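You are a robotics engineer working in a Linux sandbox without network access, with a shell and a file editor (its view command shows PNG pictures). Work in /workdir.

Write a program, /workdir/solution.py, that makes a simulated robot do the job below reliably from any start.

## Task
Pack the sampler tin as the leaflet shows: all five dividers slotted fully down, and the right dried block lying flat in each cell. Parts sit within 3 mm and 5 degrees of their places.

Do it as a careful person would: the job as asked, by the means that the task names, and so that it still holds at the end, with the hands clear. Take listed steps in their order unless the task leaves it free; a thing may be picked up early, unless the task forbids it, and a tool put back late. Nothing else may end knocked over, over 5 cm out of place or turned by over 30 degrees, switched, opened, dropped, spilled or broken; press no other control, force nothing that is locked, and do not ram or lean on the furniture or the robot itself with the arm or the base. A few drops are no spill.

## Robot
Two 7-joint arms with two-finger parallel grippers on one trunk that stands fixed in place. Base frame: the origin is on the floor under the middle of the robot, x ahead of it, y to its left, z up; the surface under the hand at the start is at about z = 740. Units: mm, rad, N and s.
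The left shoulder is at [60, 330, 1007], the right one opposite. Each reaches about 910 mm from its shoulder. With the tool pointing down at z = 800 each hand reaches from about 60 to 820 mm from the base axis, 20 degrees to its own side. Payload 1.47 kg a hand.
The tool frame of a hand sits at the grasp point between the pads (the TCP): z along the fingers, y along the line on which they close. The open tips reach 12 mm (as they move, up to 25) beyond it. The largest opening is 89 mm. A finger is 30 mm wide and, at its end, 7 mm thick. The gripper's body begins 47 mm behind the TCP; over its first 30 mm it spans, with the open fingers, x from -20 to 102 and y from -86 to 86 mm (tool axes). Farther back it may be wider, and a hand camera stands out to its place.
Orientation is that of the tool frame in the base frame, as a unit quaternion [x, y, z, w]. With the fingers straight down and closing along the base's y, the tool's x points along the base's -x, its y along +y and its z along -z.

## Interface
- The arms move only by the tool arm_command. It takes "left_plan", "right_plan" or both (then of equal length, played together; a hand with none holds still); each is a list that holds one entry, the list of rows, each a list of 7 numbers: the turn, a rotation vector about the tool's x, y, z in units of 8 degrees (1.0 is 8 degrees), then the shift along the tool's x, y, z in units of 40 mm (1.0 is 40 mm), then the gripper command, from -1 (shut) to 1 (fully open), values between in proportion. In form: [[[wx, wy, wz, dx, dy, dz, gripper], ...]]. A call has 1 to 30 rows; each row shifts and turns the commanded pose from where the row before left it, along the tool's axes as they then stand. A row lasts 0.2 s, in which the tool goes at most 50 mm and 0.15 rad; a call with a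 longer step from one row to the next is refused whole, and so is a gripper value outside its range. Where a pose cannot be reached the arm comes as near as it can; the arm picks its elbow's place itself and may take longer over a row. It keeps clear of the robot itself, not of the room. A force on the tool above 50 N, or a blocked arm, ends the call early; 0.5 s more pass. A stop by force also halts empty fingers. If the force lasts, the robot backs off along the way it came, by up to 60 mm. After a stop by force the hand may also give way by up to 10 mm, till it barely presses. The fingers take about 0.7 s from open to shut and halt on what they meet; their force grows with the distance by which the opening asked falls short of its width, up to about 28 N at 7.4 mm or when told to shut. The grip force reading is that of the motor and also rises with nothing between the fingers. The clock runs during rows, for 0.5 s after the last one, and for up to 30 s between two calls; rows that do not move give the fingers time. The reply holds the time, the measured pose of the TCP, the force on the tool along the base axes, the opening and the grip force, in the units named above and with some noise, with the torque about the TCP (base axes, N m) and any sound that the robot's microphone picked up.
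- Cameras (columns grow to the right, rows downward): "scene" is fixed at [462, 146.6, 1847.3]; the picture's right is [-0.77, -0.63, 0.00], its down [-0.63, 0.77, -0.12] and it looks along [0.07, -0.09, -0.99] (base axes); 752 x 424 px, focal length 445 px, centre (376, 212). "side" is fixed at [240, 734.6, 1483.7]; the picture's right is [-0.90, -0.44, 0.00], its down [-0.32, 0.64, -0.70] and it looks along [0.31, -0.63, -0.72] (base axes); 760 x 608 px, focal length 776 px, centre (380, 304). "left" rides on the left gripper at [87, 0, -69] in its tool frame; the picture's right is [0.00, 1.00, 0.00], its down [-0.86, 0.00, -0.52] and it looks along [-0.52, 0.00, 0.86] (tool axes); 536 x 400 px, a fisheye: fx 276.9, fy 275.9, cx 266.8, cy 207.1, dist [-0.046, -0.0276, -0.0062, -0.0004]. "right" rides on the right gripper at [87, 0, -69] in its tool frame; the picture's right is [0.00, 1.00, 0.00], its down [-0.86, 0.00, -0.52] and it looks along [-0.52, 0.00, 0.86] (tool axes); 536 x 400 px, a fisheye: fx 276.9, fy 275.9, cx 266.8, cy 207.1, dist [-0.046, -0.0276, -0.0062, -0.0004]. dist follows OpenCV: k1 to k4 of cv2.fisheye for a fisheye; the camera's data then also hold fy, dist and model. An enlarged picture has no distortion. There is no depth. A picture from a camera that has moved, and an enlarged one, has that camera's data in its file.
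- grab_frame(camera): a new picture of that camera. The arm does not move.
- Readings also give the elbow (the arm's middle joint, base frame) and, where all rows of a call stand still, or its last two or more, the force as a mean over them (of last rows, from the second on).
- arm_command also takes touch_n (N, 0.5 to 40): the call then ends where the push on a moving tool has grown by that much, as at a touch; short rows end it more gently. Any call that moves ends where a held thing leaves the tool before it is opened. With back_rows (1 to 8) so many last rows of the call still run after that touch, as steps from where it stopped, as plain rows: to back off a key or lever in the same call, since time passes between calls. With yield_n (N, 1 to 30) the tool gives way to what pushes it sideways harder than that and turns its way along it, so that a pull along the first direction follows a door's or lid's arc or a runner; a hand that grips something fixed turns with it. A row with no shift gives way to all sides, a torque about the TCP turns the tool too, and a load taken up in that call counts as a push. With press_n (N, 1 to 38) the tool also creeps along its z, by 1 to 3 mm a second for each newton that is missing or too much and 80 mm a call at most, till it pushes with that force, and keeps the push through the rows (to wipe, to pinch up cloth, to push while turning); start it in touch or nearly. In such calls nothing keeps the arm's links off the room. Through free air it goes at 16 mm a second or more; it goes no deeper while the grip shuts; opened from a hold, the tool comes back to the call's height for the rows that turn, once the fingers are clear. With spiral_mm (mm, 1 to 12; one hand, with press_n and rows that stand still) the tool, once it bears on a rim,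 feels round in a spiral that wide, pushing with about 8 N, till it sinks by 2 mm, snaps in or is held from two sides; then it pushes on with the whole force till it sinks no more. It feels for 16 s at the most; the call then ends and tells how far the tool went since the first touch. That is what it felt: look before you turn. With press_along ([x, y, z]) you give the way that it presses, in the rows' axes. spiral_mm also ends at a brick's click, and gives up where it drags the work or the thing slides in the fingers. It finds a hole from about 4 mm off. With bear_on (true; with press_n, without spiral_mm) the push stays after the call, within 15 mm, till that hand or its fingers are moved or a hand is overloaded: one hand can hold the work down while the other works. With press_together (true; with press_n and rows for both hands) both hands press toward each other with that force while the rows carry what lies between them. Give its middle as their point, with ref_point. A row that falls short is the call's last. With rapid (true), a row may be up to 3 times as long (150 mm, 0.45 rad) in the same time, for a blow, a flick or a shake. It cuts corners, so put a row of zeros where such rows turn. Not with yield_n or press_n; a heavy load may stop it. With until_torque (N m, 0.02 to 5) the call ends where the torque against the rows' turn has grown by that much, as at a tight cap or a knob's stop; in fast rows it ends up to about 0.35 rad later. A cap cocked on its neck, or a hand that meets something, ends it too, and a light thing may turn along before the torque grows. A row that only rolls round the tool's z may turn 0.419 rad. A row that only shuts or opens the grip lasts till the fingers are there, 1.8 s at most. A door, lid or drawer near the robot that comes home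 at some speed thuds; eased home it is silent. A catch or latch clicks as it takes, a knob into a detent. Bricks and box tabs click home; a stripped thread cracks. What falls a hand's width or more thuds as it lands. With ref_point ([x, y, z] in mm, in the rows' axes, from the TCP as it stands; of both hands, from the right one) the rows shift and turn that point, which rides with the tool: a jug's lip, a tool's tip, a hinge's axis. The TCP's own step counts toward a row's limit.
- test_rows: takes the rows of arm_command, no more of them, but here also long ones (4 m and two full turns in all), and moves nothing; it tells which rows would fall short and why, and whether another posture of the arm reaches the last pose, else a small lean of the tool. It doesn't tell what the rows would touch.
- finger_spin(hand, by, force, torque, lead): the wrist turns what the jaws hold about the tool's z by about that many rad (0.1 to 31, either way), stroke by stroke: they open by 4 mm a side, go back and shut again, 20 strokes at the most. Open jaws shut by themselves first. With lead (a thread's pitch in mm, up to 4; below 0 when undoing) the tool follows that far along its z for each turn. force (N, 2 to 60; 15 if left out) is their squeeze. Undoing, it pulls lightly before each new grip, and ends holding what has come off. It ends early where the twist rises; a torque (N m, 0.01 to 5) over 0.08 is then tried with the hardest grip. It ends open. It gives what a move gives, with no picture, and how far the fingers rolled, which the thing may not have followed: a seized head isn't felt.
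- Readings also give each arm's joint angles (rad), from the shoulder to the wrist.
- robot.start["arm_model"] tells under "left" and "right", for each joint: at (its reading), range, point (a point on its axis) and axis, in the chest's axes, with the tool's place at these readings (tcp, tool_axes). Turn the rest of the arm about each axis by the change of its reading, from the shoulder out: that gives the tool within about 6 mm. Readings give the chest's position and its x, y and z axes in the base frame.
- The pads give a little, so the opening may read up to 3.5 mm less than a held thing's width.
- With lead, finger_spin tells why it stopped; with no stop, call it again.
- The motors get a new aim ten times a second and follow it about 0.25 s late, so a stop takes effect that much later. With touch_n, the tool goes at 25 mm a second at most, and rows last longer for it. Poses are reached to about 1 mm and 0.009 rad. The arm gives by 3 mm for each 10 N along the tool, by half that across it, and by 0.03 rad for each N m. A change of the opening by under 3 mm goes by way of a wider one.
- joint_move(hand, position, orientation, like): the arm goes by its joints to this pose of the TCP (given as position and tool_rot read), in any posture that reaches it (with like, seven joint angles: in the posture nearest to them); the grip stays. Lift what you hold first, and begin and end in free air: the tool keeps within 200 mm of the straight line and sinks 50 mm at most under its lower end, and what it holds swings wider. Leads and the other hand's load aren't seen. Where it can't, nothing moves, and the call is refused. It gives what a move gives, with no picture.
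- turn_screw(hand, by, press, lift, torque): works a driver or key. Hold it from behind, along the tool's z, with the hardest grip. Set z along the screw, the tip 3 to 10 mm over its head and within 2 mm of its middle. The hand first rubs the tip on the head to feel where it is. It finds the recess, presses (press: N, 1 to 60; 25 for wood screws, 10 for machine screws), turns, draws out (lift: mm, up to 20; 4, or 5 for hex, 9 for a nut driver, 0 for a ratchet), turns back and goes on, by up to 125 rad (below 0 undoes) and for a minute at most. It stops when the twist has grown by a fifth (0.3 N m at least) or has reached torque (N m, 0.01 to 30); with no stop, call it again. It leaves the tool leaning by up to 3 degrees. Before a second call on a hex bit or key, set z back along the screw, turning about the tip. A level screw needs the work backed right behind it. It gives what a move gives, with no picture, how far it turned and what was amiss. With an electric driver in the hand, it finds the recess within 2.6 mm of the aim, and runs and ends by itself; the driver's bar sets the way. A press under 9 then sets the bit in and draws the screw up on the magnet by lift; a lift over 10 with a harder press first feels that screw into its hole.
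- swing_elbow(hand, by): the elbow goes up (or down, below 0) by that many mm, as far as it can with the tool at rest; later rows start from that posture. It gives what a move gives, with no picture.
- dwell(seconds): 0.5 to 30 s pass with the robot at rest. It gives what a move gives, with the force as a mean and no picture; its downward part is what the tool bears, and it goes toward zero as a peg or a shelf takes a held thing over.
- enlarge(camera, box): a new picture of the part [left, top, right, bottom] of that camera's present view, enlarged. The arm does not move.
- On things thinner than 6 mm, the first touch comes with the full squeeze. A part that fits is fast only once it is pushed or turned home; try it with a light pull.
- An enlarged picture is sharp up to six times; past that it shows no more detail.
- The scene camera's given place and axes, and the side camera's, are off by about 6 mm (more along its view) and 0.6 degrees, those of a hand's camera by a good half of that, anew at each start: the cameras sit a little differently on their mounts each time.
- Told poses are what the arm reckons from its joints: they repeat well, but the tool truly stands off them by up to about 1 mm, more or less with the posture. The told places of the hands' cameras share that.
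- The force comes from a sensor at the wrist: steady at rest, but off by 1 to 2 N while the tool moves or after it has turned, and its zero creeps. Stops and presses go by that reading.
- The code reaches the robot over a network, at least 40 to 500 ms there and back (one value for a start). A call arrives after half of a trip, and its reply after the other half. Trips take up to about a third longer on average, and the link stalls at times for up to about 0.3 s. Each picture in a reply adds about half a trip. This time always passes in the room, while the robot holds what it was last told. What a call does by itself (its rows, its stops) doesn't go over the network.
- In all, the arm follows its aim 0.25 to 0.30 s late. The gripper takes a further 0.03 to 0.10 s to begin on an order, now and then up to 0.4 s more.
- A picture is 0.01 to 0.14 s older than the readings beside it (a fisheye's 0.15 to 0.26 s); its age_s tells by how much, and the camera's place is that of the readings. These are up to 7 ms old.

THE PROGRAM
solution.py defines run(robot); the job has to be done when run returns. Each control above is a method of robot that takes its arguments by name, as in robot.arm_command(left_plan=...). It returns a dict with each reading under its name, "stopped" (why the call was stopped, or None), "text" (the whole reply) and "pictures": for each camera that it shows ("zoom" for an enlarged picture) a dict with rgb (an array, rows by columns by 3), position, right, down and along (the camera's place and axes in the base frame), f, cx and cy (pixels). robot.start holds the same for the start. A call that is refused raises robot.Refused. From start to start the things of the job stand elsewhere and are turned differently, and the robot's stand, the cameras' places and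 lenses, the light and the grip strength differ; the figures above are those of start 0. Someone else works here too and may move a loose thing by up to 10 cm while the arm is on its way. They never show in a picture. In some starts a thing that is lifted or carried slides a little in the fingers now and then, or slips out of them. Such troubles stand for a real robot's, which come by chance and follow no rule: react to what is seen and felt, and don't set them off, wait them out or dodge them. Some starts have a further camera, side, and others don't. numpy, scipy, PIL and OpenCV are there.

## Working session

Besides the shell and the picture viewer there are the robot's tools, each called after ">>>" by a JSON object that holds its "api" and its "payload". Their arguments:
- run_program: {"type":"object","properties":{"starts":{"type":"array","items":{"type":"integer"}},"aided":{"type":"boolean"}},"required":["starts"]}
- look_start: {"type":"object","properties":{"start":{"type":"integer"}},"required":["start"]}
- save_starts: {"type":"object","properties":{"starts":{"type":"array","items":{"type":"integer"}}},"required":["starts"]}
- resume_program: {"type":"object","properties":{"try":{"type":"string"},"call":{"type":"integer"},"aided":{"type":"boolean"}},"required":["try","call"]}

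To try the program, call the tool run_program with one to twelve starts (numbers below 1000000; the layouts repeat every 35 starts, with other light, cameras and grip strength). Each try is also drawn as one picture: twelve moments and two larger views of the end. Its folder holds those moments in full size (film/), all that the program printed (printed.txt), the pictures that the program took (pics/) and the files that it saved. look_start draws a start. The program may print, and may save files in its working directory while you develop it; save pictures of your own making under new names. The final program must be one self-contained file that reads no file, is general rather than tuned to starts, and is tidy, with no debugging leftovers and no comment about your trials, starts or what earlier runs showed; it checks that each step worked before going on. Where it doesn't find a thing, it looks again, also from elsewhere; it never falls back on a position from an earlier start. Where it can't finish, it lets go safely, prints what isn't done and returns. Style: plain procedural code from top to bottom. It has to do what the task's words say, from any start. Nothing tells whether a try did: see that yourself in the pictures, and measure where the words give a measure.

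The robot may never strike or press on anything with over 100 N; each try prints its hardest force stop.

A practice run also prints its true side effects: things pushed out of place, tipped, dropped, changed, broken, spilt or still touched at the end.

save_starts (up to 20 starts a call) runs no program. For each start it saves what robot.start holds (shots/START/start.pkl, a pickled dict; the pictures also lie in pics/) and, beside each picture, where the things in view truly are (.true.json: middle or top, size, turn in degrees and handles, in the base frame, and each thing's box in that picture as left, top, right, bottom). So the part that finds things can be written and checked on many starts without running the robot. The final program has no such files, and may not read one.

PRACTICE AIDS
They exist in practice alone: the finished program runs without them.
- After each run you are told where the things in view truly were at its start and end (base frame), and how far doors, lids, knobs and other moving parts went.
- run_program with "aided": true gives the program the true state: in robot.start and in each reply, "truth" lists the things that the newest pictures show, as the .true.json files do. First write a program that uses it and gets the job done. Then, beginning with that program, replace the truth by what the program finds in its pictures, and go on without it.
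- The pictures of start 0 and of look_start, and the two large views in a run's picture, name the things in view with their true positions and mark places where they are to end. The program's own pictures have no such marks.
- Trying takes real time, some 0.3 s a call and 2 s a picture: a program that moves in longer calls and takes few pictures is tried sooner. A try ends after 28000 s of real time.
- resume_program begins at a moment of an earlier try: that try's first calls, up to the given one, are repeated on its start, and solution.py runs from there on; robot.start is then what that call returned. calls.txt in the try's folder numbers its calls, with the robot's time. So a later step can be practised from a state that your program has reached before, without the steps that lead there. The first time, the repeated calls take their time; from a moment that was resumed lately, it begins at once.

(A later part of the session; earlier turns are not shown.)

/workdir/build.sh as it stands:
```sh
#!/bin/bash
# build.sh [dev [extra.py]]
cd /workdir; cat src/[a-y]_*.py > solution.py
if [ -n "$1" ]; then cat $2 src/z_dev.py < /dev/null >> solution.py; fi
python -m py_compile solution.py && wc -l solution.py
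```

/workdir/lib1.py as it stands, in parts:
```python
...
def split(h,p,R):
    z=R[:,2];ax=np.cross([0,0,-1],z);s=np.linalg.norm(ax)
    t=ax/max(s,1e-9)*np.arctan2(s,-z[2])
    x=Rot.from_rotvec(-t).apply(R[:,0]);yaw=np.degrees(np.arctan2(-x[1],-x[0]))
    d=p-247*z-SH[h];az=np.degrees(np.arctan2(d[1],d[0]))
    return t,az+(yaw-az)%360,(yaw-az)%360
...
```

>>> {"api": "run_program", "payload": {"starts": [79,105,84,37,39,43]}}

```text
start 79: the program ran to its end; ended at 1417 s after 1166 calls; force stops 0; side effects: none; picture: runs/024_start79/film.png
truly, at the start (base frame, mm): sampler tin middle [668.0, 55.0, 758.0], turned 172.0 degrees; long divider middle [546.0, 285.0, 758.0], turned -90.0 degrees; long divider middle [591.0, 285.0, 758.0], turned -90.0 degrees; short divider middle [636.0, 285.0, 758.0], turned -90.0 degrees; short divider middle [681.0, 285.0, 758.0], turned -90.0 degrees; short divider middle [726.0, 285.0, 758.0], turned -90.0 degrees; dried beef block middle [587.0, -112.0, 759.0], turned 98.0 degrees; dried beef block middle [579.0, -240.0, 771.0], turned -87.0 degrees; dried beef block middle [581.0, -312.0, 771.0], turned -92.0 degrees; dried beef block middle [583.0, -413.0, 771.0], turned 78.0 degrees; dried strawberry block middle [651.0, -166.0, 771.0], turned -90.0 degrees; dried strawberry block middle [653.0, -238.0, 771.0], turned -89.0 degrees; dried corn block middle [655.0, -310.0, 771.0], turned -85.0 degrees; dried corn block middle [657.0, -382.0, 771.0], turned -92.0 degrees; dried corn block middle [725.0, -164.0, 771.0], turned -91.0 degrees; dried corn block middle [727.0, -236.0, 771.0], turned -92.0 degrees
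truly, at the end (base frame, mm): sampler tin middle [662.0, 51.0, 758.0], turned 172.0 degrees; long divider middle [665.0, 76.0, 760.0], turned -8.0 degrees; long divider middle [659.0, 26.0, 760.0], turned -8.0 degrees; short divider middle [662.0, 51.0, 760.0], turned 82.0 degrees; short divider middle [711.0, 45.0, 760.0], turned -98.0 degrees; short divider middle [612.0, 58.0, 760.0], turned 82.0 degrees; dried beef block middle [581.0, 12.0, 765.0], turned 173.0 degrees; dried beef block middle [742.0, 91.0, 765.0], turned -8.0 degrees; dried beef block middle [637.0, 55.0, 765.0], turned -7.0 degrees; dried beef block middle [687.0, 48.0, 765.0], turned -8.0 degrees; dried strawberry block middle [595.0, 112.0, 765.0], turned 172.0 degrees; dried strawberry block middle [731.0, -9.0, 765.0], turned 172.0 degrees; dried corn block middle [644.0, 105.0, 765.0], turned -10.0 degrees; dried corn block middle [587.0, 62.0, 765.0], turned -5.0 degrees; dried corn block middle [736.0, 41.0, 765.0], turned 172.0 degrees; dried corn block middle [681.0, -3.0, 765.0], turned -98.0 degrees
trying again: the pea has moved

start 105: the program ran to its end; ended at 1298 s after 1130 calls; force stops 0; side effects: none; picture: runs/024_start105/film.png
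truly, at the start (base frame, mm): sampler tin middle [629.0, 153.0, 758.0], turned 13.0 degrees; long divider middle [546.0, 385.0, 758.0], turned -90.0 degrees; long divider middle [591.0, 385.0, 758.0], turned -90.0 degrees; short divider middle [636.0, 385.0, 758.0], turned -90.0 degrees; short divider middle [681.0, 385.0, 758.0], turned -90.0 degrees; short divider middle [726.0, 385.0, 758.0], turned -90.0 degrees; dried beef block middle [529.0, -55.0, 771.0], turned -43.0 degrees; dried beef block middle [544.0, -145.0, 771.0], turned -87.0 degrees; dried beef block middle [546.0, -217.0, 771.0], turned -91.0 degrees; dried beef block middle [549.0, -289.0, 771.0], turned -86.0 degrees; dried strawberry block middle [615.0, -71.0, 771.0], turned -89.0 degrees; dried strawberry block middle [618.0, -143.0, 771.0], turned -88.0 degrees; dried corn block middle [620.0, -214.0, 771.0], turned -84.0 degrees; dried corn block middle [623.0, -286.0, 771.0], turned -91.0 degrees; dried corn block middle [680.0, -51.0, 771.0], turned -157.0 degrees; dried corn block middle [691.0, -140.0, 771.0], turned -91.0 degrees
truly, at the end (base frame, mm): sampler tin middle [629.0, 153.0, 758.0], turned 13.0 degrees; long divider middle [624.0, 178.0, 760.0], turned -167.0 degrees; long divider middle [635.0, 129.0, 760.0], turned -167.0 degrees; short divider middle [630.0, 153.0, 760.0], turned 103.0 degrees; short divider middle [679.0, 164.0, 760.0], turned 103.0 degrees; short divider middle [581.0, 142.0, 760.0], turned 103.0 degrees; dried beef block middle [692.0, 219.0, 765.0], turned 13.0 degrees; dried beef block middle [567.0, 88.0, 765.0], turned -77.0 degrees; dried beef block middle [605.0, 149.0, 765.0], turned -168.0 degrees; dried beef block middle [653.0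, 159.0, 765.0], turned 13.0 degrees; dried strawberry block middle [545.0, 186.0, 765.0], turned -167.0 degrees; dried strawberry block middle [715.0, 120.0, 765.0], turned -168.0 degrees; dried corn block middle [593.0, 197.0, 765.0], turned -168.0 degrees; dried corn block middle [555.0, 137.0, 765.0], turned -168.0 degrees; dried corn block middle [703.0, 169.0, 765.0], turned -168.0 degrees; dried corn block middle [664.0, 110.0, 765.0], turned -78.0 degrees
trying again: the beef has moved

start 84: the program ran to its end; ended at 1405 s after 1112 calls; force stops 0; side effects: none; picture: runs/024_start84/film.png
truly, at the start (base frame, mm): sampler tin middle [616.0, 110.0, 758.0], turned -2.0 degrees; long divider middle [531.0, 425.0, 758.0], turned -60.0 degrees; long divider middle [570.0, 448.0, 758.0], turned -60.0 degrees; short divider middle [609.0, 471.0, 758.0], turned -60.0 degrees; short divider middle [648.0, 493.0, 758.0], turned -60.0 degrees; short divider middle [687.0, 516.0, 758.0], turned -60.0 degrees; dried beef block middle [562.0, -17.0, 771.0], turned -88.0 degrees; dried beef block middle [562.0, -89.0, 771.0], turned -89.0 degrees; dried beef block middle [562.0, -161.0, 771.0], turned -93.0 degrees; dried beef block middle [562.0, -233.0, 771.0], turned -88.0 degrees; dried strawberry block middle [636.0, -17.0, 771.0], turned -91.0 degrees; dried strawberry block middle [636.0, -89.0, 771.0], turned -90.0 degrees; dried corn block middle [636.0, -161.0, 771.0], turned -86.0 degrees; dried corn block middle [636.0, -233.0, 771.0], turned -93.0 degrees; dried corn block middle [710.0, -17.0, 771.0], turned -93.0 degrees; dried corn block middle [710.0, -89.0, 771.0], turned -93.0 degrees
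truly, at the end (base frame, mm): sampler tin middle [617.0, 112.0, 758.0], turned -2.0 degrees; long divider middle [618.0, 136.0, 760.0], turned -2.0 degrees; long divider middle [616.0, 86.0, 760.0], turned -2.0 degrees; short divider middle [617.0, 111.0, 760.0], turned -92.0 degrees; short divider middle [668.0, 110.0, 760.0], turned -92.0 degrees; short divider middle [567.0, 113.0, 760.0], turned -92.0 degrees; dried beef block middle [592.0, 113.0, 765.0], turned -2.0 degrees; dried beef block middle [539.0, 64.0, 765.0], turned 178.0 degrees; dried beef block middle [695.0, 158.0, 765.0], turned -93.0 degrees; dried beef block middle [642.0, 111.0, 765.0], turned 178.0 degrees; dried strawberry block middle [543.0, 164.0, 765.0], turned 178.0 degrees; dried strawberry block middle [689.0, 60.0, 765.0], turned -91.0 degrees; dried corn block middle [593.0, 163.0, 765.0], turned 179.0 degrees; dried corn block middle [542.0, 115.0, 765.0], turned 177.0 degrees; dried corn block middle [693.0, 110.0, 765.0], turned -92.0 degrees; dried corn block middle [641.0, 61.0, 765.0], turned -93.0 degrees
trying again: the beef has moved

start 37: the program ran to its end; ended at 1540 s after 1133 calls; force stops 0; side effects: none; picture: runs/024_start37/film.png
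truly, at the start (base frame, mm): sampler tin middle [605.0, -22.0, 758.0], turned -88.0 degrees; long divider middle [550.0, 232.0, 758.0], turned -89.0 degrees; long divider middle [594.0, 233.0, 758.0], turned -89.0 degrees; short divider middle [639.0, 235.0, 758.0], turned -89.0 degrees; short divider middle [684.0, 236.0, 758.0], turned -89.0 degrees; short divider middle [729.0, 237.0, 758.0], turned -89.0 degrees; dried beef block middle [554.0, -172.0, 763.0], turned 97.0 degrees; dried beef block middle [559.0, -296.0, 771.0], turned -81.0 degrees; dried beef block middle [568.0, -367.0, 771.0], turned -86.0 degrees; dried beef block middle [579.0, -470.0, 771.0], turned -107.0 degrees; dried strawberry block middle [623.0, -215.0, 771.0], turned -84.0 degrees; dried strawberry block middle [632.0, -287.0, 771.0], turned -83.0 degrees; dried corn block middle [641.0, -358.0, 771.0], turned -79.0 degrees; dried corn block middle [651.0, -429.0, 771.0], turned -86.0 degrees; dried corn block middle [696.0, -206.0, 771.0], turned -85.0 degrees; dried corn block middle [706.0, -277.0, 771.0], turned -86.0 degrees
truly, at the end (base frame, mm): sampler tin middle [604.0, -22.0, 758.0], turned -88.0 degrees; long divider middle [629.0, -21.0, 760.0], turned -88.0 degrees; long divider middle [579.0, -22.0, 760.0], turned -88.0 degrees; short divider middle [603.0, -21.0, 760.0], turned 2.0 degrees; short divider middle [605.0, -72.0, 760.0], turned 2.0 degrees; short divider middle [603.0, 28.0, 760.0], turned 2.0 degrees; dried beef block middle [656.0, -94.0, 765.0], turned 2.0 degrees; dried beef block middle [603.0, 4.0, 765.0], turned 2.0 degrees; dried beef block middle [605.0, -47.0, 765.0], turned 2.0 degrees; dried beef block middle [551.0, 52.0, 765.0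], turned -88.0 degrees; dried strawberry block middle [651.0, 57.0, 765.0], turned -178.0 degrees; dried strawberry block middle [556.0, -98.0, 765.0], turned -89.0 degrees; dried corn block middle [653.0, 5.0, 765.0], turned 2.0 degrees; dried corn block middle [601.0, 55.0, 765.0], turned 3.0 degrees; dried corn block middle [607.0, -97.0, 765.0], turned -89.0 degrees; dried corn block middle [554.0, -49.0, 765.0], turned -90.0 degrees
trying again: stopped in row 1 (right hand): the held thing left the tool; the commanded pose is now the measured one

start 39: the program ran to its end; ended at 1564 s after 1242 calls; force stops 0; side effects: none; picture: runs/024_start39/film.png
truly, at the start (base frame, mm): sampler tin middle [645.0, 12.0, 758.0], turned 91.0 degrees; long divider middle [600.0, 275.0, 758.0], turned -82.0 degrees; long divider middle [645.0, 281.0, 758.0], turned -82.0 degrees; short divider middle [689.0, 288.0, 758.0], turned -82.0 degrees; short divider middle [734.0, 294.0, 758.0], turned -82.0 degrees; short divider middle [779.0, 300.0, 758.0], turned -82.0 degrees; dried beef block middle [624.0, -169.0, 771.0], turned -85.0 degrees; dried beef block middle [628.0, -241.0, 771.0], turned -86.0 degrees; dried beef block middle [632.0, -313.0, 771.0], turned -90.0 degrees; dried beef block middle [645.0, -439.0, 763.0], turned -67.0 degrees; dried strawberry block middle [695.0, -152.0, 771.0], turned 8.0 degrees; dried strawberry block middle [702.0, -237.0, 771.0], turned -87.0 degrees; dried corn block middle [706.0, -309.0, 771.0], turned -83.0 degrees; dried corn block middle [710.0, -381.0, 771.0], turned -90.0 degrees; dried corn block middle [772.0, -161.0, 771.0], turned -89.0 degrees; dried corn block middle [776.0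, -233.0, 771.0], turned -90.0 degrees
truly, at the end (base frame, mm): sampler tin middle [645.0, 13.0, 758.0], turned 91.0 degrees; long divider middle [670.0, 13.0, 760.0], turned -89.0 degrees; long divider middle [620.0, 12.0, 760.0], turned -89.0 degrees; short divider middle [646.0, 12.0, 760.0], turned 1.0 degrees; short divider middle [646.0, -38.0, 760.0], turned -179.0 degrees; short divider middle [644.0, 62.0, 760.0], turned 1.0 degrees; dried beef block middle [697.0, -62.0, 765.0], turned -179.0 degrees; dried beef block middle [645.0, 38.0, 765.0], turned 91.0 degrees; dried beef block middle [646.0, -13.0, 765.0], turned 1.0 degrees; dried beef block middle [594.0, 87.0, 765.0], turned 1.0 degrees; dried strawberry block middle [694.0, 89.0, 765.0], turned -90.0 degrees; dried strawberry block middle [596.0, -63.0, 765.0], turned -89.0 degrees; dried corn block middle [696.0, 39.0, 765.0], turned 0.0 degrees; dried corn block middle [595.0, -13.0, 765.0], turned -87.0 degrees; dried corn block middle [644.0, 87.0, 765.0], turned -90.0 degrees; dried corn block middle [647.0, -63.0, 765.0], turned 2.0 degrees
trying again: stopped in row 4 (left hand): the held thing left the tool; the commanded pose is now the measured one
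trying again: the corn has moved

start 43: the program ran to its end; ended at 1361 s after 1084 calls; force stops 0; side effects: none; picture: runs/024_start43/film.png
truly, at the start (base frame, mm): sampler tin middle [656.0, -10.0, 758.0], turned 177.0 degrees; long divider middle [594.0, 251.0, 758.0], turned -96.0 degrees; long divider middle [639.0, 246.0, 758.0], turned -96.0 degrees; short divider middle [684.0, 242.0, 758.0], turned -96.0 degrees; short divider middle [729.0, 237.0, 758.0], turned -96.0 degrees; short divider middle [773.0, 232.0, 758.0], turned -96.0 degrees; dried beef block middle [612.0, -217.0, 771.0], turned -88.0 degrees; dried beef block middle [612.0, -289.0, 771.0], turned -89.0 degrees; dried beef block middle [612.0, -361.0, 771.0], turned -93.0 degrees; dried beef block middle [612.0, -433.0, 771.0], turned -88.0 degrees; dried strawberry block middle [680.0, -228.0, 771.0], turned 96.0 degrees; dried strawberry block middle [686.0, -289.0, 771.0], turned -90.0 degrees; dried corn block middle [686.0, -361.0, 771.0], turned -86.0 degrees; dried corn block middle [686.0, -433.0, 771.0], turned -93.0 degrees; dried corn block middle [760.0, -217.0, 771.0], turned -93.0 degrees; dried corn block middle [760.0, -289.0, 771.0], turned -93.0 degrees
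truly, at the end (base frame, mm): sampler tin middle [656.0, -9.0, 758.0], turned 177.0 degrees; long divider middle [657.0, 17.0, 760.0], turned 177.0 degrees; long divider middle [654.0, -33.0, 760.0], turned -3.0 degrees; short divider middle [656.0, -8.0, 760.0], turned 87.0 degrees; short divider middle [706.0, -12.0, 760.0], turned -93.0 degrees; short divider middle [605.0, -6.0, 760.0], turned 87.0 degrees; dried beef block middle [733.0, 38.0, 765.0], turned 177.0 degrees; dried beef block middle [630.0, -7.0, 765.0], turned -93.0 degrees; dried beef block middle [577.0, -54.0, 765.0], turned -94.0 degrees; dried beef block middle [681.0, -10.0, 765.0], turned -4.0 degrees; dried strawberry block middle [583.0, 47.0, 765.0], turned -4.0 degrees; dried strawberry block middle [730.0, -63.0, 765.0], turned -93.0 degrees; dried corn block middle [580.0, -5.0, 765.0], turned 87.0 degrees; dried corn block middle [633.0, 43.0, 765.0], turned 87.0 degrees; dried corn block middle [679.0, -60.0, 765.0], turned -92.0 degrees; dried corn block middle [730.0, -12.0, 765.0], turned -3.0 degrees
trying again: the corn has moved
```

```bash
cd /workdir && cat > chk.py <<'E'
"chk.py: lines 'name tin(x y yaw) then 15 parts (x y yaw)' in the truth's order"
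import sys,numpy as np
PAT=["RYGB","YBBY","BGYR"]
K=list("LLSSSBBBBRRYYYY")
for l in sys.stdin:
    w=l.replace(',',' ').split()
    if not w: continue
    a=np.array(w[1:],float).reshape(-1,3);t=a[0];c,s=np.cos(np.radians(t[2])),np.sin(np.radians(t[2]));assert len(a)==16,len(a)
    P={'L':[(0,25,0),(0,-25,0)],'S':[(x,0,90) for x in(-50,0,50)]}
    for r in range(3):
        for k in range(4): P.setdefault(PAT[r][k],[]).append((50*(k-1.5),50*(1-r),0))
    D=[];Y=[]
    for k,p in zip(K,a[1:]):
        d=p[:2]-t[:2];q=np.array([c*d[0]+s*d[1],-s*d[0]+c*d[1]])
        g=min(P[k],key=lambda g:np.hypot(*(q-g[:2])));P[k].remove(g);m=180 if k in'LS' else 90
        D.append(np.hypot(*(q-g[:2])));Y.append(abs((p[2]-t[2]-g[2]+m/2)%m-m/2))
    print(w[0],'max %.1f mm %.0f deg'%(max(D),max(Y)),' '.join('%s%.1f'%x for x in zip(K,D)))
E
python chk.py <<'E'
79 662 51 172 665 76 -8 659 26 -8 662 51 82 711 45 -98 612 58 82 581 12 173 742 91 -8 637 55 -7 687 48 -8 595 112 172 731 -9 172 644 105 -10 587 62 -5 736 41 172 681 -3 -98
105 629 153 13 624 178 -167 635 129 -167 630 153 103 679 164 103 581 142 103 692 219 13 567 88 -77 605 149 -168 653 159 13 545 186 -167 715 120 -168 593 197 -168 555 137 -168 703 169 -168 664 110 -78
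84 617 112 -2 618 136 -2 616 86 -2 617 111 -92 668 110 -92 567 113 -92 592 113 -2 539 64 178 695 158 -93 642 111 178 543 164 178 689 60 -91 593 163 179 542 115 177 693 110 -92 641 61 -93
37 604 -22 -88 629 -21 -88 579 -22 -88 603 -21 2 605 -72 2 603 28 2 656 -94 2 603 4 2 605 -47 2 551 52 -88 651 57 -178 556 -98 -89 653 5 2 601 55 3 607 -97 -89 554 -49 -90
39 645 13 91 670 13 -89 620 12 -89 646 12 1 646 -38 -179 644 62 1 697 -62 -179 645 38 91 646 -13 1 594 87 1 694 89 -90 596 -63 -89 696 39 0 595 -13 -87 644 87 -90 647 -63 2
43 656 -9 177 657 17 177 654 -33 -3 656 -8 87 706 -12 -93 605 -6 87 733 38 177 630 -7 -93 577 -54 -94 681 -10 -4 583 47 -4 730 -63 -93 580 -5 87 633 43 87 679 -60 -92 730 -12 -3
E
ls runs/024_start79 runs/024_start79/film; python -c "
from PIL import Image; print(Image.open('runs/024_start79/film.png').size)"
```

```text
79 max 1.7 mm 3 deg L0.5 L0.5 S0.0 S1.1 S0.5 B0.2 B1.5 B0.6 B0.5 R1.1 R1.7 Y1.0 Y0.9 Y0.5 Y1.6
105 max 2.0 mm 1 deg L0.9 L0.5 S1.0 S1.3 S0.8 B1.2 B0.6 B1.7 B0.5 R1.2 R2.0 Y1.0 Y1.3 Y1.3 Y0.6
84 max 1.9 mm 1 deg L1.0 L1.0 S1.0 S1.1 S0.7 B0.1 B1.5 B1.9 B0.1 R1.0 R1.3 Y0.8 Y0.4 Y1.2 Y0.8
37 max 2.3 mm 2 deg L0.1 L0.9 S1.4 S0.7 S0.7 B1.3 B1.0 B0.1 B0.9 R2.3 R1.0 Y0.3 Y2.1 Y0.4 Y0.9
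39 max 1.4 mm 2 deg L0.4 L0.6 S1.4 S1.0 S1.0 B1.1 B0.4 B1.2 B0.3 R0.3 R0.3 Y1.4 Y0.5 Y1.0 Y1.2
43 max 2.3 mm 1 deg L1.1 L1.2 S1.0 S0.4 S1.1 B1.1 B1.2 B1.8 B0.3 R2.3 R1.7 Y1.1 Y1.0 Y0.7 Y1.3
runs/024_start79:
calls.txt
film
film.png
pics
printed.txt
solution.py

runs/024_start79/film:
00_0s.png
01_36s.png
02_95s.png
03_141s.png
04_225s.png
05_315s.png
06_490s.png
07_677s.png
08_842s.png
09_984s.png
10_1216s.png
11_1417s.png
(1280, 1000)
```

View /workdir/runs/024_start43/film.png

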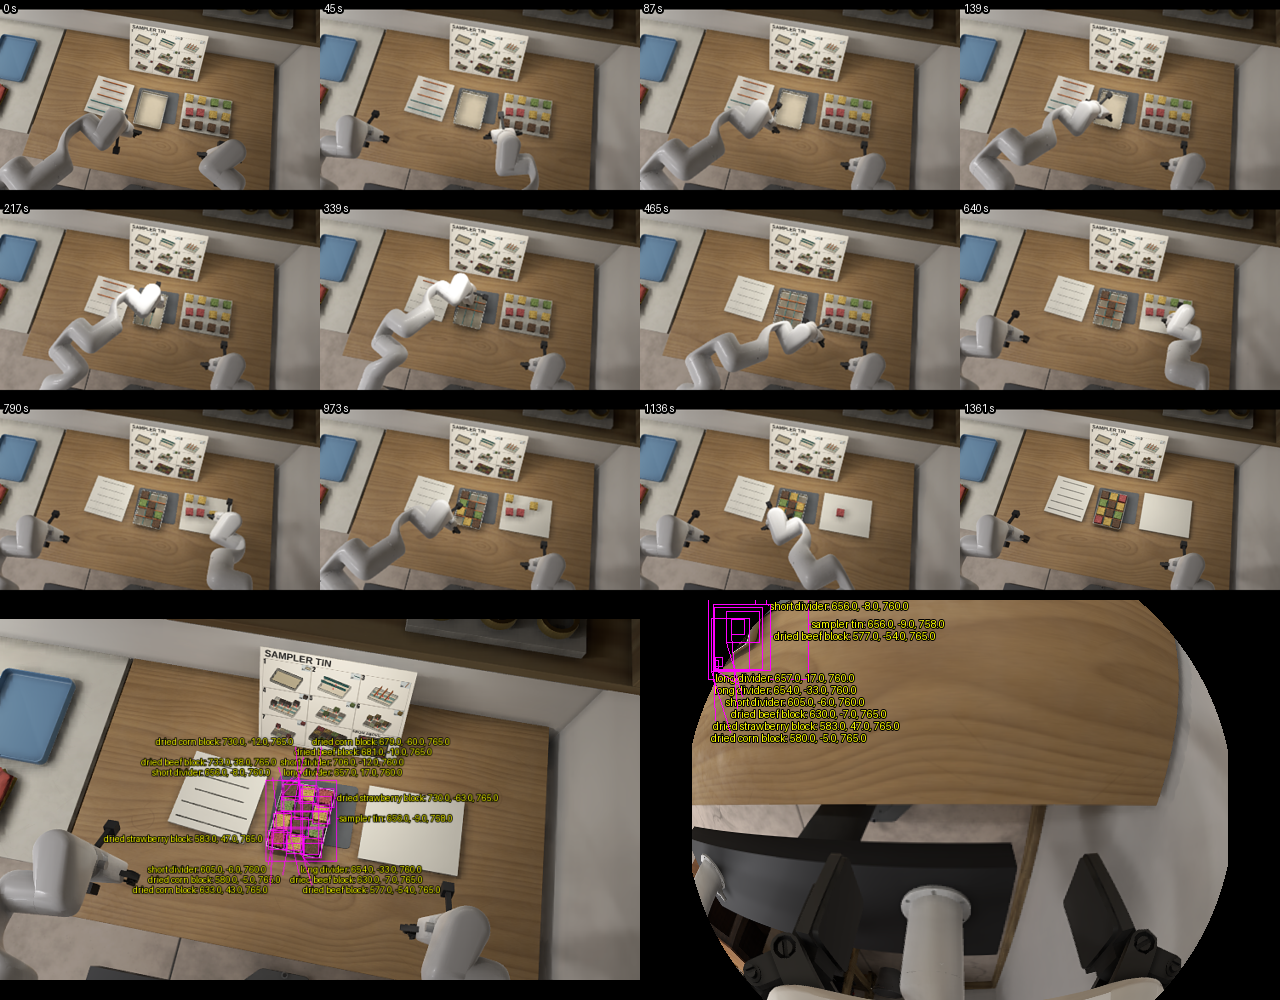

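```bash
cd /workdir && cp solution.py solution_024.py.txt && ./build.sh dev && rm -rf runs/*/pics; cat tru.py
```

```text
1344 solution.py
import pickle,sys
L=pickle.load(open(sys.argv[1]+'/log.pkl','rb'));last=None
for i in range(int(sys.argv[3])-1,int(sys.argv[4])):
    n,k,r,tag=L[i];o=[(*map(int,t['centre']),int(t['yaw']),int(t['tilt'])) for t in r.get('truth') or [] if any(w in t['name'] for w in sys.argv[2].split(','))]
    if o!=last: print(i+1,n[:3],tag,*o,(r.get('stopped') or '')[28:70])
    last=o
```

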